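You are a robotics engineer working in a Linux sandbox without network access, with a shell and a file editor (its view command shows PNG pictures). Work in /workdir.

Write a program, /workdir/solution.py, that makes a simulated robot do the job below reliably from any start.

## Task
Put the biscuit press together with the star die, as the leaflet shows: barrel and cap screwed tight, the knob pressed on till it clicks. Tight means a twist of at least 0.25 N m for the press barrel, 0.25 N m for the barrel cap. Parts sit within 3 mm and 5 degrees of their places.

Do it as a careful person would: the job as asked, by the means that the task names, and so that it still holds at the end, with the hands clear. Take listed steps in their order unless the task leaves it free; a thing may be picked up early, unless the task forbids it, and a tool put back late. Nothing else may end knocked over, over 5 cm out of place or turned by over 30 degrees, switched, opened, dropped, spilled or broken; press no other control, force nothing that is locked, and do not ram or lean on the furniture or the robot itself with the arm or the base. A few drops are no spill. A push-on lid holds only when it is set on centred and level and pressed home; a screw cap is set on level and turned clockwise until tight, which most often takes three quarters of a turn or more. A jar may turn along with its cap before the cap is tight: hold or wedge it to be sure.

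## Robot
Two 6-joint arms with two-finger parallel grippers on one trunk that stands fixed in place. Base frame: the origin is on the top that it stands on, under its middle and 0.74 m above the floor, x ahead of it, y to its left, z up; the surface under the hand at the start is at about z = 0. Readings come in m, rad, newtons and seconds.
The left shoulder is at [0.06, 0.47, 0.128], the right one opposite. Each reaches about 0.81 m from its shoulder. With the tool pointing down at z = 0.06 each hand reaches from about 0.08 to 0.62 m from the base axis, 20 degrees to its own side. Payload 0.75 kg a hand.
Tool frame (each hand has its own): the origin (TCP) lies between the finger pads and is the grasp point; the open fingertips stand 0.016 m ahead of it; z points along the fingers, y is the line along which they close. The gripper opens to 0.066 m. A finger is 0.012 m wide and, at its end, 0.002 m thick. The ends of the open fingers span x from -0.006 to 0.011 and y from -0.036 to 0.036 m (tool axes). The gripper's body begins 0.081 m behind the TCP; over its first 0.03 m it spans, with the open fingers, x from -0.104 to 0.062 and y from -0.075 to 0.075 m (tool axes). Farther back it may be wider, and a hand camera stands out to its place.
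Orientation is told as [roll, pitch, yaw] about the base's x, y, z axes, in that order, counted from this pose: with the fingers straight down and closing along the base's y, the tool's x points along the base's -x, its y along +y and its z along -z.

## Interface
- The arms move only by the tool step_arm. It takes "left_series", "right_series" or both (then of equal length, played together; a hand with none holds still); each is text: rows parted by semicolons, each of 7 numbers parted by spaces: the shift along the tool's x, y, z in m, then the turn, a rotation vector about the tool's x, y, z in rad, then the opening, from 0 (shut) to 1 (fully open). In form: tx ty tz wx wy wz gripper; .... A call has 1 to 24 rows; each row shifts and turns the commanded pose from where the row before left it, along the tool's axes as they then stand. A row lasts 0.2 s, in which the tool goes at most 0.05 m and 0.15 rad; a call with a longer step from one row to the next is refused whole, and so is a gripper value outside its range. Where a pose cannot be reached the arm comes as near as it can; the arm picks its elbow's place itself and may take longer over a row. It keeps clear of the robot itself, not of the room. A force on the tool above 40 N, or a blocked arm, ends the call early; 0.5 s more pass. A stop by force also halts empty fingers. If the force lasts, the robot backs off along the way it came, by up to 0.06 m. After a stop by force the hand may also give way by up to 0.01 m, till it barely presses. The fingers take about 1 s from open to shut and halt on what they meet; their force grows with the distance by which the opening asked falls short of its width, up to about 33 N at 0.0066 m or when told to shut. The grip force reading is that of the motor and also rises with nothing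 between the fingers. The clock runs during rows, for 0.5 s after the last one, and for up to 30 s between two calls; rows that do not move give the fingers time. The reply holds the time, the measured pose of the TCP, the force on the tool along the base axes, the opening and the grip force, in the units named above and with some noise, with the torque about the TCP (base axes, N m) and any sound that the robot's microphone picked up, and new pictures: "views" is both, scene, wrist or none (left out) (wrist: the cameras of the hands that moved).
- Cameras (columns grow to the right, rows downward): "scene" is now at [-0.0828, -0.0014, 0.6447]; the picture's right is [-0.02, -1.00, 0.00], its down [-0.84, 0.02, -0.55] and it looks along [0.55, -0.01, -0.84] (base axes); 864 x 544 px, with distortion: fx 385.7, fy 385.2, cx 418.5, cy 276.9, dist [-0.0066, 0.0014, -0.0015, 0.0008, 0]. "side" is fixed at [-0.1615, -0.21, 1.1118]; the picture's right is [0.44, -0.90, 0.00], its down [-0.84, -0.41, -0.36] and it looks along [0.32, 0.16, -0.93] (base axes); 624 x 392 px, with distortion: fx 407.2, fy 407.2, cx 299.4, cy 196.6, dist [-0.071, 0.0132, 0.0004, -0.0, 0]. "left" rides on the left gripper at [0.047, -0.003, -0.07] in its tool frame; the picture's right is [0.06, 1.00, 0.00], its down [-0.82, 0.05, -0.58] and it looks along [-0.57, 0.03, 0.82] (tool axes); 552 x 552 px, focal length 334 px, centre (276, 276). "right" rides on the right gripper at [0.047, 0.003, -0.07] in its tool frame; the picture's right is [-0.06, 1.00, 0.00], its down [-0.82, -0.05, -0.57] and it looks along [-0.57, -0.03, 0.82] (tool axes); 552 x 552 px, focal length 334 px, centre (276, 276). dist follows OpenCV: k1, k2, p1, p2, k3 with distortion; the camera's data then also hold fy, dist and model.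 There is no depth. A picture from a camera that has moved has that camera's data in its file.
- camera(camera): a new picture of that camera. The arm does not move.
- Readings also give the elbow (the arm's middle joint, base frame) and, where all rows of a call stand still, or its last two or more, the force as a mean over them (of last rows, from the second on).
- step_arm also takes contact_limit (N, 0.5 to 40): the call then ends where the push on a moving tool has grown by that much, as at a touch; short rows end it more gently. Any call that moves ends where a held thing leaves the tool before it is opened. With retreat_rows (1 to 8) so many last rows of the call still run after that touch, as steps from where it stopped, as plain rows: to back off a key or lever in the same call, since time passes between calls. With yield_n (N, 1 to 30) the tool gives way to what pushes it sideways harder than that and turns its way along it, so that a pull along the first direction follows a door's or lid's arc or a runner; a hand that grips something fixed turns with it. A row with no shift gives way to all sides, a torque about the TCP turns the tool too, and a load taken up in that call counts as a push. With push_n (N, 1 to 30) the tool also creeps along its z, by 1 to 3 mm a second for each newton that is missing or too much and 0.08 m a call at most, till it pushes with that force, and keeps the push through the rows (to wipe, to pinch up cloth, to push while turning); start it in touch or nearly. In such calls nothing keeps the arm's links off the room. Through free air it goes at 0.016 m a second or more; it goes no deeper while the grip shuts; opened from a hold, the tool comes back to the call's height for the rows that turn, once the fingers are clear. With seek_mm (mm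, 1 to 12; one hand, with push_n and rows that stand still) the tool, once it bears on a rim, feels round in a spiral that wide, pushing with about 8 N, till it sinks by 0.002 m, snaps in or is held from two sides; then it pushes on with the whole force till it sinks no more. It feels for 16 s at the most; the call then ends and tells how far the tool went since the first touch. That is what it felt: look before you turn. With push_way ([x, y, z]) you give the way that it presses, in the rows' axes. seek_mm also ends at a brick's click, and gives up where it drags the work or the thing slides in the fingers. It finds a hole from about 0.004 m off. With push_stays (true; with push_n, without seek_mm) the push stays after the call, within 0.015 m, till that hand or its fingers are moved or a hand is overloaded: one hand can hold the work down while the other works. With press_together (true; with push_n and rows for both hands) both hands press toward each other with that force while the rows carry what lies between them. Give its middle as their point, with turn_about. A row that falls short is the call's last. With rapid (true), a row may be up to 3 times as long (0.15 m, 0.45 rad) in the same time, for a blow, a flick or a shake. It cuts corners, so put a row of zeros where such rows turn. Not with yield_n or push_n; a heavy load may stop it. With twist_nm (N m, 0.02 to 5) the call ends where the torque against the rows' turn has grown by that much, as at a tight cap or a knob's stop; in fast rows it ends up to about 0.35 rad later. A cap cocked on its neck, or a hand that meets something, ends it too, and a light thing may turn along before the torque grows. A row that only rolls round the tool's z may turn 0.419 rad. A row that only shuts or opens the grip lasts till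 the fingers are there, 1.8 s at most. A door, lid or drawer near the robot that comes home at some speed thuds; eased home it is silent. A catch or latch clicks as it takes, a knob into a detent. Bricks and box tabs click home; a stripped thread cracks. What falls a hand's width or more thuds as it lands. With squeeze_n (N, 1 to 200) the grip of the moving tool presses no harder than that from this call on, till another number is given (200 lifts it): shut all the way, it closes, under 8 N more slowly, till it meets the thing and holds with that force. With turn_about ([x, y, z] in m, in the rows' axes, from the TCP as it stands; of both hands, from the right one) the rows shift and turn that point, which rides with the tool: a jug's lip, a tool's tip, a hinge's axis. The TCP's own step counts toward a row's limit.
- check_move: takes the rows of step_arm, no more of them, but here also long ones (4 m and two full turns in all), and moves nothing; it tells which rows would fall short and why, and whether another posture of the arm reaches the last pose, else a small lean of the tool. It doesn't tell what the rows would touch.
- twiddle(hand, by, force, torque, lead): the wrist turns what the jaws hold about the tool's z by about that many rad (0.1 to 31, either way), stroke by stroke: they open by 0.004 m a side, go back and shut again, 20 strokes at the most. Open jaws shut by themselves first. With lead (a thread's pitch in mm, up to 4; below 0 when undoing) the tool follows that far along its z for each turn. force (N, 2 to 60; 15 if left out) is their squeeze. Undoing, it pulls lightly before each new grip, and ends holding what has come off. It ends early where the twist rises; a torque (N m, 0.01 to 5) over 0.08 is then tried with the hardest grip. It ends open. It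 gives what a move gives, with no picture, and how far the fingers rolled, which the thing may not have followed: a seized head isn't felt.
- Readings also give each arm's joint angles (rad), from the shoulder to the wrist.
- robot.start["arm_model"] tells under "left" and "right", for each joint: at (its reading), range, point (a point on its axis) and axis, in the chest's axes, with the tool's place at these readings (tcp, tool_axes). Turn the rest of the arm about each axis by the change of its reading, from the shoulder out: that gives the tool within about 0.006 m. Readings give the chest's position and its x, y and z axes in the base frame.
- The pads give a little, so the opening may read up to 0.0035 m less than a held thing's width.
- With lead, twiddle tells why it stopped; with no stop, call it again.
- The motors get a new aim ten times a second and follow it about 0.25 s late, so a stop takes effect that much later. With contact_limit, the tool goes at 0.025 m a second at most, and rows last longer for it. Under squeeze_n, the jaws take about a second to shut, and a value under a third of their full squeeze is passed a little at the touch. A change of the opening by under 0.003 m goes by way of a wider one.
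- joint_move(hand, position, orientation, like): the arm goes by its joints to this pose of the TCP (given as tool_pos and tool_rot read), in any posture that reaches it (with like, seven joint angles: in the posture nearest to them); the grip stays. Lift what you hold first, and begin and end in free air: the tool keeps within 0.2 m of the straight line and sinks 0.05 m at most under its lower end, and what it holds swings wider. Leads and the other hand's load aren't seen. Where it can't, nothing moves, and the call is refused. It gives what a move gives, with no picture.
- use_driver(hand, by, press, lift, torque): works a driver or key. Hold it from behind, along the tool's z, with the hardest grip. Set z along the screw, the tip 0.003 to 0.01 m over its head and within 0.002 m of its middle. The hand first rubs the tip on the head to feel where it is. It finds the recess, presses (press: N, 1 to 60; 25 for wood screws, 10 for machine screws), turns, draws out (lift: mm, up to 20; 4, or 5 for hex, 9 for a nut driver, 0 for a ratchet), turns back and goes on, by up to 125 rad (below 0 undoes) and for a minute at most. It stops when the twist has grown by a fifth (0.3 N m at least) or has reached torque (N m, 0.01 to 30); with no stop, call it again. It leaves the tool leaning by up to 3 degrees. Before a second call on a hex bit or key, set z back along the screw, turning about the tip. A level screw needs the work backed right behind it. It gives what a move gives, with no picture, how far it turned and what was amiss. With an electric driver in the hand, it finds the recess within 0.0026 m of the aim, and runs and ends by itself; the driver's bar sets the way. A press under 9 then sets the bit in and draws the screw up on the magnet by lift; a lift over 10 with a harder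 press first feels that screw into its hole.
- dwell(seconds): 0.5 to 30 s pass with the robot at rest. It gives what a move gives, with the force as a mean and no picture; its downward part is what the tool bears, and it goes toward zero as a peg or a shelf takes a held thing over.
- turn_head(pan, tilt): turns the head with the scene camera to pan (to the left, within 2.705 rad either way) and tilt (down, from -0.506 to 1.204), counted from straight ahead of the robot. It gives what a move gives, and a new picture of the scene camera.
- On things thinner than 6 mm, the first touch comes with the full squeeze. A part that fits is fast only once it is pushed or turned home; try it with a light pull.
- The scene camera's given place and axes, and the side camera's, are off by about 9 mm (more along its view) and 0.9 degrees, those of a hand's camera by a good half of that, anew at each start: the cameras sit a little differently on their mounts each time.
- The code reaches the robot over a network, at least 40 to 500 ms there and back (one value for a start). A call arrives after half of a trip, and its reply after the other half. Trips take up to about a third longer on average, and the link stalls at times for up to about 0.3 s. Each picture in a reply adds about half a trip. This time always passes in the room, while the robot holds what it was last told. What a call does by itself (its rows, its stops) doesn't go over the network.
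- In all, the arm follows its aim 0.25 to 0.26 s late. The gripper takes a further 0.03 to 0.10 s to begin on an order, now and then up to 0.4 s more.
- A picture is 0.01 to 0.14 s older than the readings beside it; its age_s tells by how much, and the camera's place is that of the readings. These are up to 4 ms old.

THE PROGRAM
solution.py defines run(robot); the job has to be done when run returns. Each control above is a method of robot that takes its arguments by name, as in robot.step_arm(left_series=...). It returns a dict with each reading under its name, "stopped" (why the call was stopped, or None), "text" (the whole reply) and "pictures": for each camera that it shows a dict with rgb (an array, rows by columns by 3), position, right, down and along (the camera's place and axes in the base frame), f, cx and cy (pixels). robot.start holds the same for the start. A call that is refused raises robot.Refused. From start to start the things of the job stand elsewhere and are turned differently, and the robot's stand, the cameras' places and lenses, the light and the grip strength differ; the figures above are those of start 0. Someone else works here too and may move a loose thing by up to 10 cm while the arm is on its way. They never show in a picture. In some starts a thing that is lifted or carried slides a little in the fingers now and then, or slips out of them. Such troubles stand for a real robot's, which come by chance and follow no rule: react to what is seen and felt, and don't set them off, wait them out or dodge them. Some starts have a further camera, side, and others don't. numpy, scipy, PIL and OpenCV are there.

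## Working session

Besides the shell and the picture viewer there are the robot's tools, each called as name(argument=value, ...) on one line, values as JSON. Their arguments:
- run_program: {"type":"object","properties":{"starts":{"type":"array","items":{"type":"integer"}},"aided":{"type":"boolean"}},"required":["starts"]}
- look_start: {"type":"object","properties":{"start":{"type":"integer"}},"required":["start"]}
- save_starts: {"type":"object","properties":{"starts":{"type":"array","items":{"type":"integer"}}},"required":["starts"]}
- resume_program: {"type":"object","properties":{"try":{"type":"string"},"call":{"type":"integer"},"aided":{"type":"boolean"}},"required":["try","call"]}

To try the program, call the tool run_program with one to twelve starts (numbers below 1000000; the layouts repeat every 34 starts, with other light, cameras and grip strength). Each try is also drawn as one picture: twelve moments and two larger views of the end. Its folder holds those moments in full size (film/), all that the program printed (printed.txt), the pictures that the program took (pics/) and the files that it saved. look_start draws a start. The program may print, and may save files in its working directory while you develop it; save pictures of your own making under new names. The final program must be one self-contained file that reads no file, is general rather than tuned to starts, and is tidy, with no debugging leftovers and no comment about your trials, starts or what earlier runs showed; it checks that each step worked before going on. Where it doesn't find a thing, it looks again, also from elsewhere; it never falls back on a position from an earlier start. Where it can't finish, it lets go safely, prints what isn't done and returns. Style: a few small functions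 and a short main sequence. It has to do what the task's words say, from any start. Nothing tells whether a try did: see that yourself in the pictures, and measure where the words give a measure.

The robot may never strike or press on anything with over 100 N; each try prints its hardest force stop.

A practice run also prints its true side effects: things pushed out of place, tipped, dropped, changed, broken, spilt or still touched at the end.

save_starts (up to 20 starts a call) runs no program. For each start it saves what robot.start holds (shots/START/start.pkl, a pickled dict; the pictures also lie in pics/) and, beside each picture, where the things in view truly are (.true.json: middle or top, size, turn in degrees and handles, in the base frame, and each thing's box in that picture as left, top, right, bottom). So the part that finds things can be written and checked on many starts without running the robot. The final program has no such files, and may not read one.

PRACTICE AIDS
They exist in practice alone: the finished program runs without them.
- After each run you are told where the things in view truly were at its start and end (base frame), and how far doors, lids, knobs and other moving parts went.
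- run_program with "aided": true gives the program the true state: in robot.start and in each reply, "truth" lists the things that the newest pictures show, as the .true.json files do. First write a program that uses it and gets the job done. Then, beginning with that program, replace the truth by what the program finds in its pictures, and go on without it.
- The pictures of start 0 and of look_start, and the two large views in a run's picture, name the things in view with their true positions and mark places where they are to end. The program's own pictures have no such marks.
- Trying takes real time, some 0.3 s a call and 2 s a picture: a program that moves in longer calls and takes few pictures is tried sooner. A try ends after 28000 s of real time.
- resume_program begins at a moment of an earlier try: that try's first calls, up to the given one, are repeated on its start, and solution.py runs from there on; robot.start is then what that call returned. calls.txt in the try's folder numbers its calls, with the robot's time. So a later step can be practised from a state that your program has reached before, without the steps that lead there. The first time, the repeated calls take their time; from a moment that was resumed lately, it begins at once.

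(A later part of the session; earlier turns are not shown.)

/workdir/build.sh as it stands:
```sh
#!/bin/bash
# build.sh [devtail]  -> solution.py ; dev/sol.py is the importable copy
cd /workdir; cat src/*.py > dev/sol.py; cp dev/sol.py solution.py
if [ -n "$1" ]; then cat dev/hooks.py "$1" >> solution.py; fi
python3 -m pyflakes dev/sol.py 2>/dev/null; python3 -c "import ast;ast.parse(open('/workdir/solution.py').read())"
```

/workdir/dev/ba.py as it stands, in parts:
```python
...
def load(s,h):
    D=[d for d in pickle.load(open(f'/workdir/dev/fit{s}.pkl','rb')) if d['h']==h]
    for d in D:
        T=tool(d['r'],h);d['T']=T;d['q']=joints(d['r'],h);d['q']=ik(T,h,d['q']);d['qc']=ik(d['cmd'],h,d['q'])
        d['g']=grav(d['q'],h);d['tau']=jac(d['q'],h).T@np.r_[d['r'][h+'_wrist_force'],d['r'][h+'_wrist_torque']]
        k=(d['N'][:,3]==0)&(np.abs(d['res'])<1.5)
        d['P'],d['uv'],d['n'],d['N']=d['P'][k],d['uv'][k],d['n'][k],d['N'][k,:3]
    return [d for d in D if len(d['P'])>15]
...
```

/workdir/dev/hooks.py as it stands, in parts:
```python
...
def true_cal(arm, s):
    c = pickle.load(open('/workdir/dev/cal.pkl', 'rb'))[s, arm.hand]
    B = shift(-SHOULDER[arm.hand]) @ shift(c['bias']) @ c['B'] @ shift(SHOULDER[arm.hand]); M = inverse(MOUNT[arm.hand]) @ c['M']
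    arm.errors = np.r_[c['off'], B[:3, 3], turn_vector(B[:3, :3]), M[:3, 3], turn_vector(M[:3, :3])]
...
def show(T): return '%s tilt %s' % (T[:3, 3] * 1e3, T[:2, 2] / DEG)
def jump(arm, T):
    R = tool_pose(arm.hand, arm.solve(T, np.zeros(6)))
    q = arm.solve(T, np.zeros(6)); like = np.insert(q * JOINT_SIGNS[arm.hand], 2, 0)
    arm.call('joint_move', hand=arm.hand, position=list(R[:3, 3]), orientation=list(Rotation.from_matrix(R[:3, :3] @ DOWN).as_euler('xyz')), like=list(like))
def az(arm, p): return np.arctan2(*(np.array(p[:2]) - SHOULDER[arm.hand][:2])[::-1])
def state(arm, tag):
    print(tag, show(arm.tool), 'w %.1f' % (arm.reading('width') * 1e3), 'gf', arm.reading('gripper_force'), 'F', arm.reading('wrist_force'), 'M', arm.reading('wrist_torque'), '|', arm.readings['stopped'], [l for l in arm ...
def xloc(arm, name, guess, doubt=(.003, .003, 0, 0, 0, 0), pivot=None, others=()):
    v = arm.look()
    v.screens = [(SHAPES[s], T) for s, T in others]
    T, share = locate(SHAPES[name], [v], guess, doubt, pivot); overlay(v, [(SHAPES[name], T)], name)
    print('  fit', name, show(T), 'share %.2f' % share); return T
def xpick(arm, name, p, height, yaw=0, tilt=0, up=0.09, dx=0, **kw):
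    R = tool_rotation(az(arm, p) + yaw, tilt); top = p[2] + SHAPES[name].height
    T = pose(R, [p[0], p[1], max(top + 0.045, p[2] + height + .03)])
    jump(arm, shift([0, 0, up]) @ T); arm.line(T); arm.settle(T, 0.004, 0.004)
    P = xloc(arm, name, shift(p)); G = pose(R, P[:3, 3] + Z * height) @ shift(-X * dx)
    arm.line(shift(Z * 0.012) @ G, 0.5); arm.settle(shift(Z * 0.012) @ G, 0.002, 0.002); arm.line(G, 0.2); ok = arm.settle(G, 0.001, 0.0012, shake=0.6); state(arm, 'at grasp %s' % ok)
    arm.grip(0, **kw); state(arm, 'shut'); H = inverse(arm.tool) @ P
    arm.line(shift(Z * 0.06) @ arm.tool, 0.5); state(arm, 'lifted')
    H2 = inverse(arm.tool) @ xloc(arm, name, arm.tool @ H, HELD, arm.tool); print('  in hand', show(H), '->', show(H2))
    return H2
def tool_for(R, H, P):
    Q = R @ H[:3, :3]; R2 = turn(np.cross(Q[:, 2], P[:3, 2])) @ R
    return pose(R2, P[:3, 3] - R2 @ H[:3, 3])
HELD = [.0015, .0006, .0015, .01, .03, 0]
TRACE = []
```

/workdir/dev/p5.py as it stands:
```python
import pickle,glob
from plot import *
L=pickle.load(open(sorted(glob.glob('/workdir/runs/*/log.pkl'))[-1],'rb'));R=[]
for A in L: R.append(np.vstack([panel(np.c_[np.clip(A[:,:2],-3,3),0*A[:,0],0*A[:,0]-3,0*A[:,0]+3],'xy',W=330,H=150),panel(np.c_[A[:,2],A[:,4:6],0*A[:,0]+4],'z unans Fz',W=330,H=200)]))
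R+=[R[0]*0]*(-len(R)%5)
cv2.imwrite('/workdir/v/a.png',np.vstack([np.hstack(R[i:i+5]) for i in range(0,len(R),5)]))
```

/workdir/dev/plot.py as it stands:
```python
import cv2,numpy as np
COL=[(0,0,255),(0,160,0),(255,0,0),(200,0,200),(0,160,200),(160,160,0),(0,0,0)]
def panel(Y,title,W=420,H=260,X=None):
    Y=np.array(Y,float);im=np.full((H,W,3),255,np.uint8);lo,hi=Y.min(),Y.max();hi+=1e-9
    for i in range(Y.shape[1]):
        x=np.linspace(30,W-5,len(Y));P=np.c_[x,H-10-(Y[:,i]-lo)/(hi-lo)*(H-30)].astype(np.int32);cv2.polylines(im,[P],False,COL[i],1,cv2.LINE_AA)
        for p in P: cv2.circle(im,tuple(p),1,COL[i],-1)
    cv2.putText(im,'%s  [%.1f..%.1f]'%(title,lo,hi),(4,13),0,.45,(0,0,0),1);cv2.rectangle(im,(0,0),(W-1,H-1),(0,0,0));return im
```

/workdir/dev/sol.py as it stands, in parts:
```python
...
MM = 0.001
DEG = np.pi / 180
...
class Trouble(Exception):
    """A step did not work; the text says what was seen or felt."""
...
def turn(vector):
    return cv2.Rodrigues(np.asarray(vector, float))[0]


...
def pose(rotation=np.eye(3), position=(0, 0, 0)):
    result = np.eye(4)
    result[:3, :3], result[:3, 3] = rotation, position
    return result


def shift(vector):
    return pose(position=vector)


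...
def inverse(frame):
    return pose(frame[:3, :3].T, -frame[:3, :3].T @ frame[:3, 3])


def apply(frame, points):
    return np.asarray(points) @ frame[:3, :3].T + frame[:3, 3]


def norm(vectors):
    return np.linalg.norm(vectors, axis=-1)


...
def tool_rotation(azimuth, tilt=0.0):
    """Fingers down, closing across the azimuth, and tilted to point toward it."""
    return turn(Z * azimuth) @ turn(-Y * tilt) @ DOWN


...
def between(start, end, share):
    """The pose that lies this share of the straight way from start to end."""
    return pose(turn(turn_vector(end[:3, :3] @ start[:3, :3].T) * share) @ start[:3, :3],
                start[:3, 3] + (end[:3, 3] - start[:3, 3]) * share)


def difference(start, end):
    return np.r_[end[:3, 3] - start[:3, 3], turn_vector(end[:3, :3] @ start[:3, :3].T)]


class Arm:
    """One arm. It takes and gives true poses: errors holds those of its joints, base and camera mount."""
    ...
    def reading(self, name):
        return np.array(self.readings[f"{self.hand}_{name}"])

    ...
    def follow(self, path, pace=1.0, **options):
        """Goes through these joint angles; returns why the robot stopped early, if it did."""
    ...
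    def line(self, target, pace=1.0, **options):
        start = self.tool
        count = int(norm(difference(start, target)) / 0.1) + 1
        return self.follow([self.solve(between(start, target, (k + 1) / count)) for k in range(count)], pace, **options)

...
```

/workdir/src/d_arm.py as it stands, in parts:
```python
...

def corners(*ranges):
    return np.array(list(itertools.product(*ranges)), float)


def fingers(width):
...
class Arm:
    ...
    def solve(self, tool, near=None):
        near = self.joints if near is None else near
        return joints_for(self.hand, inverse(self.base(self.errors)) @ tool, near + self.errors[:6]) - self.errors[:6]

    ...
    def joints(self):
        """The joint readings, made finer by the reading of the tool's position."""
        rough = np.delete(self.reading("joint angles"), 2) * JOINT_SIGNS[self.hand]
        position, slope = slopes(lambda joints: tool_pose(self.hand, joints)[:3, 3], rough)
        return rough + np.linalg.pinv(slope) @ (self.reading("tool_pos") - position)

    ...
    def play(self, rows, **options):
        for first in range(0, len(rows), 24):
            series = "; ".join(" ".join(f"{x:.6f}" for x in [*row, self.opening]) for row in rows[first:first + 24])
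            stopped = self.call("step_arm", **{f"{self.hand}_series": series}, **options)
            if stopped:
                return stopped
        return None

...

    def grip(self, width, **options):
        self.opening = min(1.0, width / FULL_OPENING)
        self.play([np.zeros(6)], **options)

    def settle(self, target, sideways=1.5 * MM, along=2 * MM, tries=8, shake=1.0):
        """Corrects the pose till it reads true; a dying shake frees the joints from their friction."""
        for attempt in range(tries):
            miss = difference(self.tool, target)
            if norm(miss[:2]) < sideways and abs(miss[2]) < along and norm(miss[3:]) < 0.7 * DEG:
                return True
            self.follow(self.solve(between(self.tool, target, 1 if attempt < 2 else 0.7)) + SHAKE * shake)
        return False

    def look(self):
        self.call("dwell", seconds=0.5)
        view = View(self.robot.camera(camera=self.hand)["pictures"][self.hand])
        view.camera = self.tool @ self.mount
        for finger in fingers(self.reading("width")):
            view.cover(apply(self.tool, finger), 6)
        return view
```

resume_program(try="007_start0", call=52, aided=true)

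```text
start 0: the program ran to its end; ended at 296 s after 171 calls; force stops 0; side effects: press barrel is still touched; picture: runs/017_start0/film.png
truly, at the start (base frame, m): die ring middle [0.174, -0.003, 0.009], turned 113.0 degrees; star die middle [0.178, -0.185, 0.019], turned 90.0 degrees; plunger middle [0.084, 0.276, 0.078], turned -90.0 degrees; finger grip middle [0.288, -0.16, 0.019], turned -90.0 degrees; stop sleeve middle [0.048, -0.088, 0.012], turned -167.0 degrees; press barrel middle [0.408, 0.281, 0.055], turned 87.0 degrees; barrel cap middle [0.189, 0.296, 0.016], turned -111.0 degrees; plunger knob middle [0.096, 0.035, 0.015], turned 46.0 degrees; ribbon die middle [0.178, -0.26, 0.019], turned 90.0 degrees; yellow t-shirt middle [0.2, -0.693, 0.011]; barrel board middle [0.238, 0.22, 0.004], turned -90.0 degrees; die board middle [0.238, -0.185, 0.008], turned -90.0 degrees
truly, at the end (base frame, m): die ring middle [0.177, -0.005, 0.009], turned 113.0 degrees; star die middle [0.178, -0.005, 0.007], turned 95.0 degrees; plunger middle [0.084, 0.276, 0.078], turned -90.0 degrees; finger grip middle [0.288, -0.16, 0.019], turned -90.0 degrees; stop sleeve middle [0.048, -0.088, 0.012], turned -167.0 degrees; press barrel middle [0.177, -0.004, 0.132], turned 39.0 degrees; barrel cap middle [0.189, 0.296, 0.016], turned -111.0 degrees; plunger knob middle [0.096, 0.035, 0.015], turned 46.0 degrees; flower die middle [0.178, -0.11, 0.019], turned 90.0 degrees; die board middle [0.238, -0.185, 0.008], turned -90.0 degrees; barrel board middle [0.238, 0.22, 0.004], turned -90.0 degrees; ribbon die middle [0.178, -0.26, 0.019], turned 90.0 degrees; press leaflet middle [0.499, 0.015, 0.133], turned -86.0 degrees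; yellow t-shirt middle [0.2, -0.693, 0.011]
3.89] tilt [-0.18  0.58] [ 0.7 -1.7  1.7]
      TRUE [0.177, -0.003, 0.089] [0.177, -0.005, 0.009]
      UP [0.177, -0.003, 0.134] [0.177, -0.005, 0.009]
  fit barrel [181.04 -20.44  56.28] tilt [-0.07  0.08] share 0.90
  H [ 0.08  0.13 96.42] tilt [-0.11 -0.36]
  fit ring [176.51  -4.7    0.  ] tilt [0. 0.] share 0.99
  start [ 0.63  0.96 40.16] tilt [ 0.04 -0.4 ]
  down 3 [ 0.48 -1.04 34.35] tilt [-0.12  0.6 ] [ 1.8 -4.9 -0.4]
      TRUE [0.177, -0.004, 0.089] [0.177, -0.005, 0.009]
      UP [0.177, -0.004, 0.131] [0.177, -0.005, 0.009]
  fit barrel [179.52 -22.8   66.39] tilt [-0.21  1.17] share 0.92
  H [ 0.08 -0.36 96.42] tilt [-0.17 -0.32]
  fit ring [176.75  -5.03   0.  ] tilt [0. 0.] share 1.00
  start [-0.36  0.23 40.66] tilt [ 0.01 -0.06]
  down 7 [-0.4  -0.2  27.47] tilt [-0.12  0.41] [-0.9  4.6 -0.2]
      TRUE [0.177, -0.004, 0.082] [0.177, -0.005, 0.009]
      UP [0.177, -0.004, 0.123] [0.177, -0.005, 0.009]
  fit barrel [181.36 -23.4   57.42] tilt [-0.17  0.21] share 0.91
  H [-0.18  0.04 96.77] tilt [-0.19 -0.37]
  fit ring [176.53  -4.91   0.  ] tilt [0. 0.] share 0.99
  start [-1.09  1.45 40.09] tilt [ 0.1  -0.14]
  down 3 [ 0.37 -0.54 35.2 ] tilt [-0.01  0.54] [ 2.1 -6.3  2.8]
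      TRUE [0.178, -0.004, 0.091] [0.177, -0.005, 0.009]
      UP [0.178, -0.003, 0.129] [0.177, -0.005, 0.009]
  fit barrel [181.22 -22.37  67.07] tilt [-0.34  1.07] share 0.92
  H [ 0.03  0.15 96.46] tilt [-0.15 -0.39]
  fit ring [176.51  -5.02   0.  ] tilt [0. 0.] share 1.00
  start [-0.23  0.79 41.2 ] tilt [ 0.07 -0.18]
  down 7 [ 0.92 -1.21 27.53] tilt [-0.3   0.63] [-0.3  3.  -0.3]
      TRUE [0.178, -0.005, 0.083] [0.177, -0.005, 0.009]
      UP [0.177, -0.003, 0.121] [0.177, -0.005, 0.009]
  fit barrel [181.8  -23.74  58.78] tilt [-0.26  0.34] share 0.91
  H [ 0.11  0.07 96.61] tilt [-0.23 -0.41]
  fit ring [176.56  -4.76   0.  ] tilt [0. 0.] share 0.99
  start [-1.72  0.84 39.51] tilt [ 0.34 -0.39]
  down 6 [-0.13  0.11 28.07] tilt [-0.12  0.42] [-2.1  6.5 -2.5]
      TRUE [0.177, -0.003, 0.083] [0.177, -0.005, 0.009]
      UP [0.177, -0.003, 0.124] [0.177, -0.005, 0.009]
  fit barrel [181.85 -25.34  62.17] tilt [-0.25  1.03] share 0.90
  H [-0.33  0.4  96.59] tilt [-0.06 -0.51]
  fit ring [176.79  -5.07   0.  ] tilt [0. 0.] share 1.00
  start [-0.62 -0.07 41.32] tilt [ 0.19 -0.22]
  down 3 [ 0.63 -1.08 34.18] tilt [-0.25  0.6 ] [ 0.8 -3.9  0.1]
      TRUE [0.178, -0.004, 0.089] [0.177, -0.005, 0.009]
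      UP [0.177, -0.004, 0.132] [0.177, -0.005, 0.009]
```

```bash
cd /workdir/dev; python3 p5.py; grep -E "TRUE|down" $(ls -d ../runs/* | tail -1)/printed.txt
```

```text
  down 5 [-0.96 -1.2  32.25] tilt [-0.14  0.72] [-0.5  2.7  0.4]
      TRUE [0.176, -0.005, 0.087] [0.177, -0.005, 0.009]
  down 4 [ 0.82  0.26 30.61] tilt [-0.11  0.41] [-1.7  6.8 -3.8]
      TRUE [0.178, -0.003, 0.086] [0.177, -0.005, 0.009]
  down 8 [-1.03  0.48 27.87] tilt [-0.06  0.14] [-2.   8.2 -4.7]
      TRUE [0.176, -0.003, 0.085] [0.177, -0.005, 0.009]
  down 4 [ 0.3  -0.19 33.89] tilt [-0.18  0.58] [ 0.7 -1.7  1.7]
      TRUE [0.177, -0.003, 0.089] [0.177, -0.005, 0.009]
  down 3 [ 0.48 -1.04 34.35] tilt [-0.12  0.6 ] [ 1.8 -4.9 -0.4]
      TRUE [0.177, -0.004, 0.089] [0.177, -0.005, 0.009]
  down 7 [-0.4  -0.2  27.47] tilt [-0.12  0.41] [-0.9  4.6 -0.2]
      TRUE [0.177, -0.004, 0.082] [0.177, -0.005, 0.009]
  down 3 [ 0.37 -0.54 35.2 ] tilt [-0.01  0.54] [ 2.1 -6.3  2.8]
      TRUE [0.178, -0.004, 0.091] [0.177, -0.005, 0.009]
  down 7 [ 0.92 -1.21 27.53] tilt [-0.3   0.63] [-0.3  3.  -0.3]
      TRUE [0.178, -0.005, 0.083] [0.177, -0.005, 0.009]
  down 6 [-0.13  0.11 28.07] tilt [-0.12  0.42] [-2.1  6.5 -2.5]
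      TRUE [0.177, -0.003, 0.083] [0.177, -0.005, 0.009]
  down 3 [ 0.63 -1.08 34.18] tilt [-0.25  0.6 ] [ 0.8 -3.9  0.1]
      TRUE [0.178, -0.004, 0.089] [0.177, -0.005, 0.009]
```

View /workdir/v/a.png

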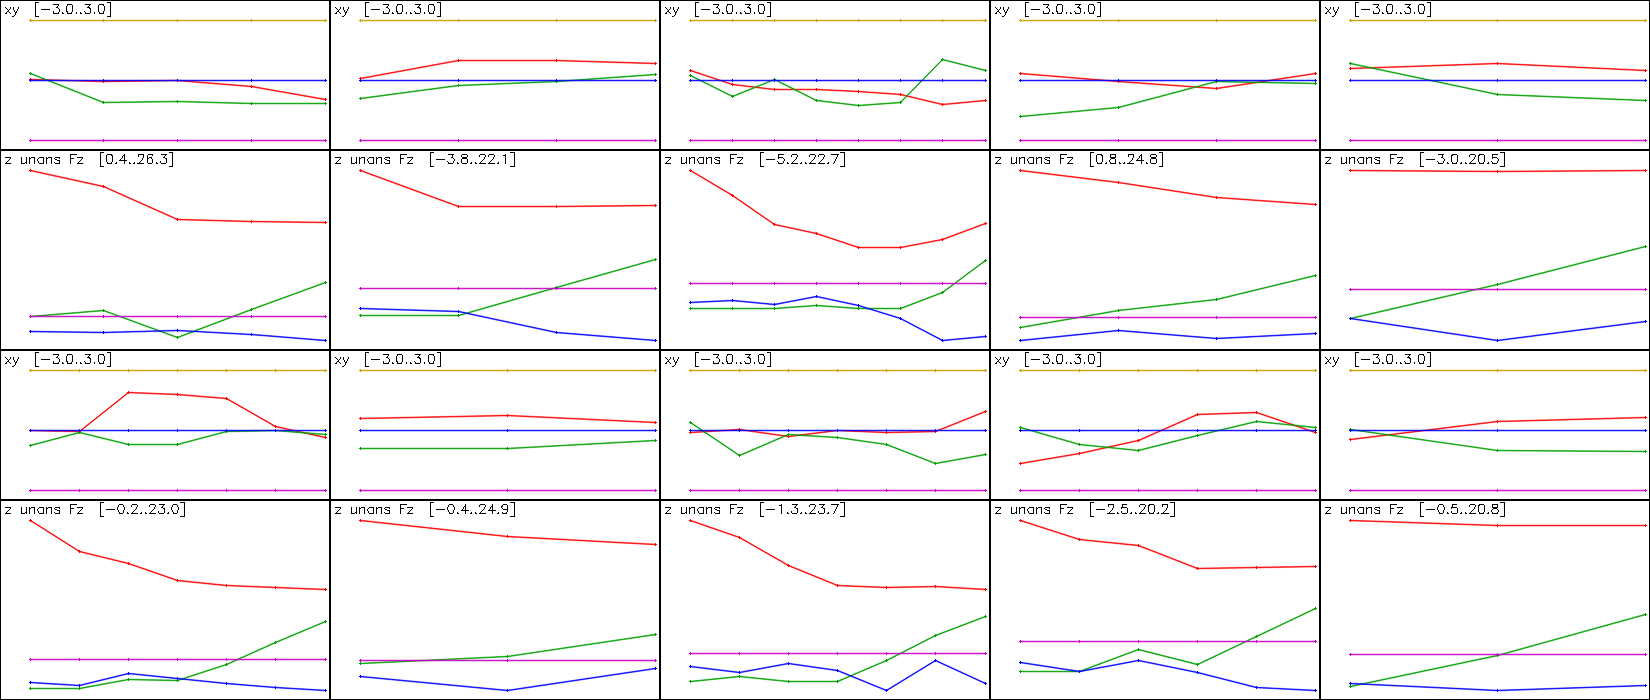

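```bash
cd /workdir; cat > dev/e8.py <<'EOF'
def creep(arm, target, point, mode, gate=.0006):
    tr = []
    if mode[0] == 'w':
        q = arm.joints; arm.follow([q - [0, .06, .03, 0, -.06, 0], q], .5)
        T = shift(Z * .016) @ target; arm.line(T, .3)
    for _ in range(45):
        tool = arm.tool; miss = apply(target, point) - apply(tool, point)
        if miss[2] > -0.3 * MM: break
        inline = norm(miss[:2]) < gate + max(0, -miss[2] - 6 * MM) / 6
        sink = np.clip(-miss[2] / 4, 1.5 * MM, 6 * MM) * (inline or 'n' in mode)
        if 'f' in mode: arm.line(shift(-Z * sink) @ between(tool, shift(-Z * miss[2]) @ target, 0.7))
        elif 'r' in mode:
            wrist = apply(tool, -Z * .2); arm_ = apply(tool, point) - wrist; w = np.cross(arm_, np.r_[miss[:2], 0]) / (arm_ @ arm_) * .8
            arm.line(shift(wrist - Z * sink) @ pose(turn(w)) @ shift(-wrist) @ tool)
        else: arm.line(shift(np.r_[0.7 * miss[:2], -sink]) @ tool)
        tr.append(np.r_[(apply(arm.tool, point) - apply(target, point)) * 1e3, sink * 1e3, norm(difference(arm.tool, target)[3:5]) / DEG, arm.reading('wrist_force')[2]])
    return np.array(tr)
def run(robot):
    readings = dict(robot.start); arm = Arm(robot, 'right', readings); rng = np.random.default_rng(1); log = {}
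    jump(arm, pose(tool_rotation(az(arm, [.25, -.05])), [.25, -.05, .18]))
    for mode in ('t', 'wt', 'wtn', 'wf', 'wr', 'wrn'):
        for trial in range(6):
            p = [.27 + rng.uniform(-.02, .02), rng.uniform(-.08, -.03), [.11, .15, .07][trial % 3]]; T = pose(tool_rotation(az(arm, p)), p); point = Z * [.095, .01, .01][trial % 3]
            arm.line(shift(np.r_[rng.uniform(-.02, .02, 2), .045]) @ T); arm.line(shift(Z * .03) @ T); arm.line(shift(Z * .025) @ T, .5)
            log[mode, trial] = creep(arm, T, point, mode)
    pickle.dump(log, open('log.pkl', 'wb'))
EOF
./build.sh dev/e8.py; cat > dev/p8.py <<'EOF'
import pickle,glob,numpy as np
np.set_printoptions(precision=1,suppress=True,linewidth=200)
L=pickle.load(open(sorted(glob.glob('/workdir/runs/*/log.pkl'))[-1],'rb'))
for m in dict.fromkeys(k[0] for k in L):
    A=[L[k] for k in L if k[0]==m];last=[a[a[:,2]<6] for a in A];e=np.concatenate([np.hypot(a[:,0],a[:,1]) for a in last])
    print(m,'steps',[len(a) for a in A],'xy med %.2f 90%% %.2f'%(np.median(e),np.quantile(e,.9)),'max',np.array([np.hypot(a[:,0],a[:,1]).max() for a in last if len(a)]),'tilt',np.array([a[-1,4] for a in A]),'endz',np.array([a[-1,2] for a in A]),'Fz',np.array([a[:,5].max() for a in A]))
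EOF
```

```text
(no output)
```

run_program(starts=[0], aided=true)

```text
start 0: the program ran to its end; ended at 623 s after 597 calls; force stops 0; side effects: none; picture: runs/018_start0/film.png
truly, at the start (base frame, m): die ring middle [0.174, -0.003, 0.009], turned 113.0 degrees; star die middle [0.178, -0.185, 0.019], turned 90.0 degrees; plunger middle [0.084, 0.276, 0.078], turned -90.0 degrees; finger grip middle [0.288, -0.16, 0.019], turned -90.0 degrees; stop sleeve middle [0.048, -0.088, 0.012], turned -167.0 degrees; press barrel middle [0.408, 0.281, 0.055], turned 87.0 degrees; barrel cap middle [0.189, 0.296, 0.016], turned -111.0 degrees; plunger knob middle [0.096, 0.035, 0.015], turned 46.0 degrees; ribbon die middle [0.178, -0.26, 0.019], turned 90.0 degrees; yellow t-shirt middle [0.2, -0.693, 0.011]; barrel board middle [0.238, 0.22, 0.004], turned -90.0 degrees; die board middle [0.238, -0.185, 0.008], turned -90.0 degrees
truly, at the end (base frame, m): die ring middle [0.174, -0.003, 0.009], turned 113.0 degrees; star die middle [0.178, -0.185, 0.019], turned 90.0 degrees; plunger middle [0.084, 0.276, 0.078], turned -90.0 degrees; finger grip middle [0.288, -0.16, 0.019], turned -90.0 degrees; stop sleeve middle [0.048, -0.088, 0.012], turned -167.0 degrees; press barrel middle [0.408, 0.281, 0.055], turned 87.0 degrees; barrel cap middle [0.189, 0.296, 0.016], turned -111.0 degrees; plunger knob middle [0.096, 0.035, 0.015], turned 46.0 degrees; flower die middle [0.178, -0.11, 0.019], turned 90.0 degrees; die board middle [0.238, -0.185, 0.008], turned -90.0 degrees; ribbon die middle [0.178, -0.26, 0.019], turned 90.0 degrees; press leaflet middle [0.494, 0.018, 0.133], turned -85.0 degrees; barrel board middle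 [0.238, 0.22, 0.004], turned -90.0 degrees
```

```bash
cd /workdir/dev; python3 p8.py
```

```text
t steps [45, 13, 20, 15, 13, 33] xy med 0.78 90% 1.21 max [2.6 0.8 1.5 0.7 0.8 1.5] tilt [0.7 1.  0.1 0.4 1.6 1.5] endz [-0.5 -0.7  0.  -0.6 -0.2  0.1] Fz [3.2 3.9 5.3 4.  4.9 3.1]
wt steps [13, 9, 8, 17, 14, 21] xy med 0.79 90% 1.36 max [1.4 1.2 1.3 1.7 1.4 1.3] tilt [0.7 0.2 0.5 0.7 0.5 0.6] endz [-0.4 -0.4 -0.4  0.2 -0.4  0. ] Fz [4.4 4.8 4.7 4.6 4.6 4.8]
wtn steps [8, 7, 8, 8, 8, 7] xy med 0.56 90% 0.81 max [0.8 0.8 0.9 0.6 0.6 1.3] tilt [0.1 0.2 0.4 0.1 0.3 0.4] endz [-0.3 -0.2 -1.2 -0.4 -1.1 -0.8] Fz [4.7 4.2 5.  5.2 4.6 4.3]
wf steps [9, 4, 14, 18, 6, 11] xy med 0.78 90% 1.32 max [1.1 0.6 1.3 1.5 0.7 1.5] tilt [0.1 0.4 0.  0.1 0.1 0.5] endz [-0.2  0.  -0.6  0.1 -0.5 -0.1] Fz [5.1 4.7 4.7 4.3 4.6 4.1]
wr steps [12, 6, 8, 10, 9, 9] xy med 0.54 90% 1.49 max [2.4 0.8 0.4 2.7 0.9 0.6] tilt [0.7 0.  0.4 0.3 0.4 0.4] endz [ 0.2 -0.2 -1.2  0.2 -0.6 -0.5] Fz [4.6 4.6 4.9 5.2 4.6 4.4]
wrn steps [8, 7, 8, 7, 8, 7] xy med 0.46 90% 1.25 max [1.6 0.7 0.5 1.4 0.5 1.1] tilt [0.3 0.8 0.6 0.2 0.5 0.4] endz [-0.1 -0.9 -1.4 -1.2  0.1  0.2] Fz [4.6 4.7 4.5 4.5 5.3 3.7]
```

```bash
cd /workdir
python3 - <<'EOF'
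s=open('src/d_arm.py').read()
i=s.index('    def creep');j=s.index('    def grip(self')
s=s[:i]+'''    def hover(self, target):
        """Comes down to the target with the slack of shoulder and elbow taken up."""
        self.line(shift(Z * 0.015) @ target)
        self.follow([self.joints - SLACK, self.joints], 0.5)
        self.line(target, 0.3)

    def creep(self, target, point=np.zeros(3), way=-Z, least=1.5 * MM):
        """Goes to the target in small steps and keeps a point of the tool in line; something in the way ends it.

        Returns the distance that is left.
        """
        unanswered = 0.0
        while True:
            miss = apply(target, point) - apply(self.tool, point)
            left = miss @ way
            if left < 0.4 * MM or unanswered > 5 * MM:
                return left
            step = np.clip(left / 4, least, 8 * MM)
            self.line(shift(0.6 * (miss - left * way) + step * way) @ self.tool)
            gone = left - (apply(target, point) - apply(self.tool, point)) @ way
            unanswered = max(0, unanswered + min(step, 2 * MM) - 2.5 * max(gone, 0))
            TRACE.append(np.r_[apply(self.tool, point) - apply(target, point), step, unanswered, self.reading("wrist_force")[2] / 1e3] * 1e3)

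'''+s[j:]
i=s.index('SHAKE =');j=s.index('\n\n\ndef corners')
s=s[:i]+'SLACK = np.array([0, 0.06, 0.03, 0, -0.06, 0])'+s[j:]
i=s.index('    def settle');j=s.index('    def look(self')
s=s[:i]+s[j:]
open('src/d_arm.py','w').write(s)
s=open('dev/hooks.py').read()
s=s.replace("; arm.settle(T, 0.004, 0.004)","")
i=s.index("    arm.line(shift(Z * 0.012) @ G, 0.5)");j=s.index("    arm.grip(0, **kw)")
s=s[:i]+"    arm.hover(shift(Z * (top + .025 - G[2, 3])) @ G); ok = arm.creep(G); state(arm, 'at grasp %.1f' % (ok * 1e3))\n"+s[j:]
s+='''
def tru(robot, *names):
    t = {t['name']: t for t in robot.camera(camera='scene')['truth']}
    print('      TRUE', *['%s %s y%d t%d |' % (n, (np.array(t[n]['centre']) * 1e3).round(), t[n]['yaw'], t[n]['tilt']) if n in t else n + ' hidden' for n in names]); return t
def xtighten(robot, arm, helper, ringH, names):
    site = (arm.tool @ ringH)[:3, 3] * [1, 1, 0]; R = tool_rotation(az(arm, site))
    arm.line(tool_for(R, ringH, shift(site + Z * .09))); q = arm.joints; q[5] = -2.7; arm.follow([q])
    arm.line(tool_for(arm.tool[:3, :3], ringH, shift(site + Z * .075)), .3); state(arm, 'meeting')
    G = pose(tool_rotation(az(helper, site), 80 * DEG), (arm.tool @ ringH)[:3, 3] + Z * .009) @ shift(Z * -.008)
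    q1 = helper.solve(G @ shift(-Z * .09), np.zeros(6)); q0 = helper.solve(shift(Z * .12) @ G @ shift(-Z * .09), np.zeros(6)); print(q0, q1, helper.joints)
    a = helper.joints; helper.follow([a + (q0 - a) * k / 10 for k in range(1, 11)]); print(helper.joints); helper.line(G @ shift(-Z * .09)); helper.line(G @ shift(-Z * .06))
    G[:3, 3] = (arm.tool @ ringH)[:3, 3] + Z * .009 - G[:3, 2] * .008
    print('left', helper.creep(G, Z * .008, G[:3, 2], 3 * MM), show(inverse(G) @ helper.tool)); helper.look()
    for stroke in range(4):
        helper.grip(0); state(helper, 'helper shut'); tru(robot, *names); stop = None
        while arm.joints[5] < 2.4 and not stop:
            stop = arm.play([[0, 0, 0, 0, 0, .06]] * 8, twist_nm=.4); print('   j5 %.2f' % arm.joints[5], arm.reading('wrist_torque'), arm.reading('wrist_force'), helper.reading('wrist_torque'), helper.reading('wrist_force'), show(arm.tool), show(helper.tool), stop)
        tru(robot, *names); helper.look()
        if stop: state(arm, 'stopped'); break
        helper.grip(1); q = arm.joints; q[5] = -2.7; arm.follow([q]); print('back', show(inverse(helper.tool) @ arm.tool @ ringH))
EOF
'''.replace('EOF\n','')
open('dev/hooks.py','w').write(s)
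EOF
tail -3 dev/hooks.py | cut -c1-100
```

```text
  File "<stdin>", line 36
    s+='''
       ^
SyntaxError: unterminated triple-quoted string literal (detected at line 55)
bash: unexpected EOF while looking for matching `''
```

```bash
cd /workdir; python3 - <<'EOF'
s=open('src/d_arm.py').read()
i=s.index('    def creep');j=s.index('    def grip(self')
s=s[:i]+'''    def hover(self, target):
        """Comes down to the target with the slack of shoulder and elbow taken up."""
        self.line(shift(Z * 0.015) @ target)
        self.follow([self.joints - SLACK, self.joints], 0.5)
        self.line(target, 0.3)

    def creep(self, target, point=np.zeros(3), way=-Z, least=1.5 * MM):
        """Goes to the target in small steps and keeps a point of the tool in line; something in the way ends it.

        Returns the distance that is left.
        """
        unanswered = 0.0
        while True:
            miss = apply(target, point) - apply(self.tool, point)
            left = miss @ way
            if left < 0.4 * MM or unanswered > 5 * MM:
                return left
            step = np.clip(left / 4, least, 8 * MM)
            self.line(shift(0.6 * (miss - left * way) + step * way) @ self.tool)
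            gone = left - (apply(target, point) - apply(self.tool, point)) @ way
            unanswered = max(0, unanswered + min(step, 2 * MM) - 2.5 * max(gone, 0))
            TRACE.append(np.r_[apply(self.tool, point) - apply(target, point), step, unanswered, self.reading("wrist_force")[2] / 1e3] * 1e3)

'''+s[j:]
i=s.index('SHAKE =');j=s.index('\n\n\ndef corners')
s=s[:i]+'SLACK = np.array([0, 0.06, 0.03, 0, -0.06, 0])'+s[j:]
i=s.index('    def settle');j=s.index('    def look(self')
s=s[:i]+s[j:]
open('src/d_arm.py','w').write(s)
s=open('dev/hooks.py').read()
s=s.replace("; arm.settle(T, 0.004, 0.004)","")
i=s.index("    arm.line(shift(Z * 0.012) @ G, 0.5)");j=s.index("    arm.grip(0, **kw)")
s=s[:i]+"    arm.hover(shift(Z * (top + .025 - G[2, 3])) @ G); ok = arm.creep(G); state(arm, 'at grasp %.1f' % (ok * 1e3))\n"+s[j:]
open('dev/hooks.py','w').write(s)
EOF
cat >> dev/hooks.py <<'EOF'
def tru(robot, *names):
    t = {t['name']: t for t in robot.camera(camera='scene')['truth']}
    print('      TRUE', *['%s %s y%d t%d |' % (n, (np.array(t[n]['centre']) * 1e3).round(), t[n]['yaw'], t[n]['tilt']) if n in t else n + ' hidden' for n in names]); return t
def xtighten(robot, arm, helper, ringH, names):
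    site = (arm.tool @ ringH)[:3, 3] * [1, 1, 0]; R = tool_rotation(az(arm, site))
    arm.line(shift(Z * .085) @ arm.tool); q = arm.joints; q[5] = -2.7; arm.follow([arm.joints + (q - arm.joints) * k / 4 for k in (1, 2, 3, 4)])
    arm.line(tool_for(arm.tool[:3, :3], ringH, shift(site + Z * .075)), .3); state(arm, 'meeting')
    G = pose(tool_rotation(az(helper, site), 80 * DEG), (arm.tool @ ringH)[:3, 3] + Z * .009) @ shift(Z * -.008)
    q1 = helper.solve(G @ shift(-Z * .09), np.zeros(6)); q0 = helper.solve(shift(Z * .12) @ G @ shift(-Z * .09), np.zeros(6)); print(q0, q1, helper.joints)
    a = helper.joints; helper.follow([a + (q0 - a) * k / 10 for k in range(1, 11)]); print(helper.joints); helper.line(G @ shift(-Z * .09)); helper.line(G @ shift(-Z * .06))
    G[:3, 3] = (arm.tool @ ringH)[:3, 3] + Z * .009 - G[:3, 2] * .008
    print('left', helper.creep(G, Z * .008, G[:3, 2], 3 * MM), show(inverse(G) @ helper.tool)); helper.look()
    for stroke in range(4):
        helper.grip(0); state(helper, 'helper shut'); tru(robot, *names); stop = None
        while arm.joints[5] < 2.4 and not stop:
            stop = arm.play([[0, 0, 0, 0, 0, .06]] * 8, twist_nm=.4); print('   j5 %.2f' % arm.joints[5], arm.reading('wrist_torque'), arm.reading('wrist_force'), helper.reading('wrist_torque'), helper.reading('wrist_force'), arm.tool[:3, 3] * 1e3, helper.tool[:3, 3] * 1e3, stop or '')
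        tru(robot, *names); helper.look()
        if stop: state(arm, 'stopped'); break
        helper.grip(1); q = arm.joints; q[5] = -2.7; arm.follow([arm.joints + (q - arm.joints) * k / 4 for k in (1, 2, 3, 4)]); print('back', show(inverse(helper.tool) @ arm.tool @ ringH))
def xinsert(robot, arm, name, H, tname, target, others, entry, final, names, tilt=0, yaw=0, look=(-.02, 0, .035), tol=.0017, doubt=(.003, .003, 0, 0, 0, 0)):
    R = tool_rotation(az(arm, target[:3, 3]), tilt) @ turn(Z * yaw); at = lambda z: tool_for(R, H, shift(target[:3, 3] * [1, 1, 0] + Z * z))
    for attempt in range(4):
        T = shift(Z * look[2]) @ at(entry) @ shift([look[0], look[1], 0]); arm.line(shift(Z * max(0, T[2, 3] - arm.tool[2, 3])) @ arm.tool); arm.line(T)
        H = inverse(arm.tool) @ xloc(arm, name, arm.tool @ H, HELD, arm.tool); print('  H', show(H))
        target = xloc(arm, tname, target, doubt, others=[(name, arm.tool @ H)] + [(n, shift(Z * z) @ target) for n, z in others])
        arm.hover(at(entry + .015)); TRACE.clear()
        left = arm.creep(at(max(final - .001, entry - .004)), H[:3, 3]); print(np.array(TRACE).T[[0, 1, 2, 5]]); tru(robot, *names)
        if left > tol:
            arm.play([np.zeros(6)] * 3, push_n=8, seek_mm=4); state(arm, 'seek'); tru(robot, *names); left = (arm.tool @ H)[2, 3] - max(final - .001, entry - .004)
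        if left < tol:
            TRACE.clear(); left = arm.creep(at(final - .001), H[:3, 3], least=.002); print('final left', left); print(np.array(TRACE).T[[0, 1, 2, 5]] if TRACE else ''); tru(robot, *names); return H
    raise Trouble(name)
EOF
cat > dev/e9.py <<'EOF'
def run(robot):
    readings = dict(robot.start); arm = Arm(robot, 'left', readings); true_cal(arm, 0); other = Arm(robot, 'right', readings); true_cal(other, 0)
    jump(other, pose(tool_rotation(0), [.3, -.47, .25]))
    H = xpick(arm, 'barrel', [.408, .281, 0], 0.096, dx=.001); names = ['press barrel', 'die ring']
    H = xinsert(robot, arm, 'barrel', H, 'ring', shift([.178, -.004, 0]), [('die', .004)], .018, .015, names)
    pickle.dump(H, open('/workdir/dev/H.pkl', 'wb'))
    arm.play([[0, 0, 0, 0, 0, .1]] * 8); tru(robot, *names)
    xtighten(robot, arm, other, H @ shift(-Z * .015), names)
EOF
./build.sh dev/e9.py
```

```text
(no output)
```

resume_program(try="007_start0", call=52, aided=true)

```text
start 0: the program ran to its end; ended at 350 s after 145 calls; force stops 0; side effects: press ring is still touched; press barrel is still touched; picture: runs/019_start0/film.png
truly, at the start (base frame, m): die ring middle [0.174, -0.003, 0.009], turned 113.0 degrees; star die middle [0.178, -0.185, 0.019], turned 90.0 degrees; plunger middle [0.084, 0.276, 0.078], turned -90.0 degrees; finger grip middle [0.288, -0.16, 0.019], turned -90.0 degrees; stop sleeve middle [0.048, -0.088, 0.012], turned -167.0 degrees; press barrel middle [0.408, 0.281, 0.055], turned 87.0 degrees; barrel cap middle [0.189, 0.296, 0.016], turned -111.0 degrees; plunger knob middle [0.096, 0.035, 0.015], turned 46.0 degrees; ribbon die middle [0.178, -0.26, 0.019], turned 90.0 degrees; yellow t-shirt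 middle [0.2, -0.693, 0.011]; barrel board middle [0.238, 0.22, 0.004], turned -90.0 degrees; die board middle [0.238, -0.185, 0.008], turned -90.0 degrees
truly, at the end (base frame, m): die ring middle [0.167, -0.018, 0.091], turned 118.0 degrees; star die middle [0.167, -0.017, 0.088], turned 100.0 degrees; plunger middle [0.084, 0.276, 0.078], turned -90.0 degrees; finger grip middle [0.288, -0.16, 0.019], turned -90.0 degrees; stop sleeve middle [0.048, -0.088, 0.012], turned -167.0 degrees; press barrel middle [0.164, -0.018, 0.146], turned 33.0 degrees; barrel cap middle [0.189, 0.296, 0.016], turned -111.0 degrees; plunger knob middle [0.096, 0.035, 0.015], turned 46.0 degrees; flower die middle [0.178, -0.11, 0.019], turned 90.0 degrees; die board middle [0.238, -0.185, 0.008], turned -90.0 degrees; barrel board middle [0.238, 0.22, 0.004], turned -90.0 degrees; ribbon die middle [0.178, -0.26, 0.019], turned 90.0 degrees; press leaflet middle [0.5, 0.015, 0.133], turned -86.0 degrees
] [175.52 -10.33  85.02] 
   j5 0.65 [-0.18 -0.24  0.07] [-0.3  2.3 -5.2] [-0.06  0.2  -0.04] [-0.5  0.5  2.3] [175.72  -7.81 184.02] [175.42 -10.23  85.22] 
   j5 1.13 [ 0.13 -0.12  0.06] [ 0.8 -4.3 -0.7] [ 0.11  0.14 -0.02] [0.5 0.9 1.7] [175.82  -8.01 184.02] [175.22  -9.82  85.52] 
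   j5 1.61 [-0.54 -0.17  0.09] [-1.6  2.9 -7.4] [-0.05  0.17 -0.01] [0.  2.5 3.5] [175.61  -8.21 184.  ] [175.23  -9.72  85.72] 
   j5 2.10 [-0.24 -0.08  0.1 ] [ 0.2 -1.5 -3.3] [-0.13  0.09 -0.06] [0.7 1.4 3. ] [174.82  -8.3  183.19] [175.32  -9.92  85.22] 
   j5 2.58 [-0.46 -0.03  0.07] [-4.1  7.6 -8.8] [-0.27  0.06 -0.06] [0.6 2.5 3.5] [174.52  -8.19 183.08] [175.42  -9.92  85.32] 
      TRUE press barrel [176.  -8. 144.] y-109 t0 | die ring [176.  -8.  89.] y-164 t0 |
back [9.77 0.37 4.52] tilt [-56.3   -0.26]
helper shut [175.8  -10.74  83.52] tilt [13.64 54.62] w 54.5 gf 32.9 F [0.4 1.  0.9] M [-0.21  0.    0.02] | None []
      TRUE press barrel [176.  -8. 145.] y-167 t1 | die ring [176.  -8.  89.] y138 t1 |
   j5 -2.23 [0.07 0.07 0.04] [ 0.4 -0.2 -3.3] [-0.19 -0.06 -0.03] [-0.7  1.   1.5] [175.13  -7.49 183.49] [175.8  -10.84  83.62] 
   j5 -1.75 [-0.11 -0.07  0.06] [-0.3  1.2 -3.8] [-0.16 -0.02 -0.07] [-0.5  0.1  1.8] [175.33  -7.5  183.51] [175.8  -10.84  83.72] 
   j5 -1.26 [-0.12 -0.13  0.06] [-1.   1.5 -3.9] [-0.17  0.02 -0.06] [0.7 0.5 2. ] [175.53  -7.5  183.51] [175.71 -10.84  83.82] 
   j5 -0.78 [-0.05 -0.11  0.07] [-1.1 -0.2 -3.4] [-0.08 -0.01 -0.05] [0.  1.  1.2] [175.53  -7.5  183.51] [175.61 -10.74  84.02] 
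   j5 -0.34 [-0.19 -0.08  0.52] [-3.4  6.  -6.9] [-0.2  -0.06 -0.44] [0.1 2.3 1.4] [175.73  -7.6  183.61] [175.9  -10.75  84.21] 
   j5 0.14 [ 0.15 -0.15  0.63] [-0.5 -3.3 -0.1] [ 0.24  0.06 -0.5 ] [-0.7 -1.2  1.2] [176.23  -7.21 184.14] [177.49 -10.87  84.51] 
   j5 0.60 [ 0.05 -0.01  0.9 ] [-0.7  0.7 -3.6] [ 0.23 -0.12 -0.81] [-1.3 -1.4  0.6] [177.62  -7.1  184.05] [177.79 -10.87  84.31] 
   j5 1.11 [0.07 0.18 0.5 ] [ 0.5  5.5 -6.6] [-0.1  -0.36 -0.45] [-2.7  1.3  1.8] [180.63  -5.82 184.46] [172.53  -9.29  84.12] 
   j5 1.32 [-0.31 -0.02 -0.48] [-0.3  4.5 -3.9] [ 0.22 -0.14  0.39] [-1.1 -0.6 -1.9] [181.21  -7.73 184.84] [169.74  -8.85  83.73] stopped in row 5 (left hand): the torque grew by the amount asked; the commanded pose is now the measured one
      TRUE press barrel [164. -18. 146.] y32 t3 | die ring [167. -18.  91.] y118 t3 |
stopped [181.11  -7.43 184.95] tilt [ 0.97 -0.27] w 40.2 gf 32.9 F [-1.3  8.8 -5.4] M [-0.35 -0.15 -0.37] | None []
```

```bash
cd /workdir; head -32 $(ls -d runs/* | tail -1)/printed.txt | cut -c1-220
```

```text
  fit barrel [407.38 280.63   0.  ] tilt [0. 0.] share 0.95
at grasp -0.4 [408.06 280.59  95.58] tilt [-0.14 -0.32] w 66.0 gf 0.0 F [0.3 0.9 4.9] M [-0.08 -0.07  0.01] | None []
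shut [408.06 280.59  95.39] tilt [-0.11 -0.29] w 51.5 gf 33.0 F [-3.4  2.6  6.9] M [-0.09 -0.26  0.01] | None []
lifted [406.08 280.99 134.26] tilt [-2.56  1.06] w 51.5 gf 32.4 F [ 0.6  0.1 -6.9] M [-0.18 -0.21  0.02] | None []
  fit barrel [401.25 282.44  39.85] tilt [ 2.36 -1.28] share 0.94
  in hand [ 0.68  0.22 95.39] tilt [-0.04 -0.3 ] -> [ 0.39 -0.55 94.54] tilt [ 0.08 -0.28]
  fit barrel [186.68 -22.86  63.65] tilt [-2.47  0.51] share 0.93
  H [ 0.26  0.03 95.33] tilt [ 0.07 -0.41]
  fit ring [176.56  -4.52  -0.  ] tilt [0. 0.] share 0.99
[[ 0.94  1.07  0.5   0.44  0.41  0.42  0.37  0.64  0.69  0.78  0.22  0.06 -0.06 -0.09]
 [-0.34 -0.58  1.41  1.56  1.61  1.13  0.12 -0.9  -2.13 -3.75 -1.49 -1.38 -1.36 -1.46]
 [14.05 10.85  6.56  5.16  3.96  3.86  3.85  3.64  3.53  1.82  1.05  0.95  0.86  0.87]
 [ 2.2   3.    2.8   1.5   2.3   4.4   4.8   5.8   7.6  15.2  16.   16.5  18.5  18.8 ]]
      TRUE press barrel [177.  -3.  70.] y40 t0 | die ring [177.  -3.   9.] y112 t0 |
final left 0.0005312368674087881
[[ 0.08  0.31  0.46]
 [-1.69 -1.78 -2.35]
 [ 0.68  0.51  0.53]
 [19.5  21.5  20.7 ]]
      TRUE press barrel [177.  -3.  70.] y40 t0 | die ring [177.  -3.   9.] y112 t0 |
      TRUE press barrel [177.  -3.  70.] y-5 t0 | die ring [177.  -3.   9.] y112 t0 |
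meeting [175.65  -5.49 183.84] tilt [ 0.32 -0.15] w 51.3 gf 32.3 F [-2.1  8.9 -6.2] M [-0.25  0.03  0.  ] | None []
[ 1.35 -0.39  2.58  0.02 -0.46 -0.04] [ 1.35  0.12  2.71  0.   -1.09 -0.01] [ 0.02 -0.39  1.9  -0.02  1.64  0.  ]
[ 1.05 -0.38  2.43 -0.11  0.02  0.07]
left -0.00199259180259734 [-0.27  0.57  1.99] tilt [0.23 0.37]
helper shut [175.9  -12.44  85.32] tilt [13.57 54.69] w 54.8 gf 32.8 F [-0.6 -6.7  3.7] M [ 0.34 -0.14  0.08] | None []
      TRUE press barrel [175.  -8. 147.] y-166 t2 | die ring [176. -11.  86.] y-49 t2 |
   j5 -2.23 [ 0.29 -0.05  0.09] [-0.5 -1.3  0.8] [ 0.32  0.07 -0.01] [ 0.  -3.9  2. ] [175.72  -6.53 186.13] [176.1  -11.84  85.82] 
   j5 -1.76 [-0.35 -0.17  0.11] [-1.7  9.9 -7. ] [ 0.2   0.1  -0.02] [-0.1 -2.8  1.9] [176.12  -6.83 186.02] [176.11 -11.64  85.81] 
   j5 -1.27 [-0.39 -0.13  0.09] [ -3.3  10.4 -10.3] [ 0.06  0.15 -0.01] [-0.3 -0.9  5.6] [176.21  -7.03 185.92] [176.11 -11.24  85.92] 
   j5 -0.79 [-0.03 -0.13  0.08] [-0.7  2.7 -2.9] [ 0.08  0.14 -0.01] [-1.  -3.2  4.8] [176.22  -6.92 185.72] [176.1  -11.14  85.82] 
   j5 -0.31 [ 0.27 -0.15  0.06] [ 1.5 -2.8  0.5] [ 0.12  0.22 -0.01] [-0.6 -3.2  2.2] [176.53  -6.42 185.55] [176.1  -11.04  85.72] 
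```

```bash
cd /workdir
awk '{print $1,$2,$4}' runs/019_start0/calls.txt | sed -n '100,197p' | tr '\n' ';'; ls runs/019_start0/pics | tail -12
```

```text
100 164.3 step_arm;101 165.2 step_arm;102 166.2 step_arm;103 166.6 camera;104 169.0 step_arm;105 169.2 camera;106 170.7 step_arm;107 176.2 step_arm;108 177.8 step_arm;109 178.9 step_arm;110 183.0 step_arm;111 185.8 step_arm;112 186.8 step_arm;113 187.7 step_arm;114 188.7 step_arm;115 189.6 step_arm;116 190.6 step_arm;117 191.5 step_arm;118 192.4 step_arm;119 193.4 step_arm;120 194.3 step_arm;121 195.3 step_arm;122 196.2 step_arm;123 197.2 step_arm;124 198.1 step_arm;125 199.3 dwell;126 199.5 camera;127 201.3 step_arm;128 201.5 camera;129 204.0 step_arm;130 206.3 step_arm;131 208.7 step_arm;132 211.2 step_arm;133 213.6 step_arm;134 215.9 step_arm;135 218.4 step_arm;136 220.9 step_arm;137 223.2 step_arm;138 225.6 step_arm;139 228.0 step_arm;140 228.2 camera;141 229.6 dwell;142 229.8 camera;143 231.1 step_arm;144 236.6 step_arm;145 241.3 step_arm;146 242.9 step_arm;147 243.2 camera;148 245.6 step_arm;149 248.1 step_arm;150 250.4 step_arm;151 252.7 step_arm;152 255.1 step_arm;153 257.4 step_arm;154 259.8 step_arm;155 262.1 step_arm;156 264.5 step_arm;157 266.9 step_arm;158 269.4 step_arm;159 269.7 camera;160 271.0 dwell;161 271.2 camera;162 272.5 step_arm;163 278.0 step_arm;164 282.8 step_arm;165 284.4 step_arm;166 284.6 camera;167 287.1 step_arm;168 289.4 step_arm;169 291.8 step_arm;170 294.1 step_arm;171 296.4 step_arm;172 298.8 step_arm;173 301.1 step_arm;174 303.5 step_arm;175 305.8 step_arm;176 308.2 step_arm;177 310.6 step_arm;178 310.8 camera;179 312.2 dwell;180 312.4 camera;181 313.6 step_arm;182 319.2 step_arm;183 323.9 step_arm;184 325.6 step_arm;185 325.8 camera;186 328.2 step_arm;187 330.6 step_arm;188 332.9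 step_arm;189 335.3 step_arm;190 337.6 step_arm;191 340.9 step_arm;192 343.6 step_arm;193 345.9 step_arm;194 347.7 step_arm;195 348.0 camera;196 349.3 dwell;197 349.5 camera;199_scene.json
199_scene.png
212_scene.json
212_scene.png
214_right.json
214_right.png
219_scene.json
219_scene.png
230_scene.json
230_scene.png
232_right.json
232_right.png
```

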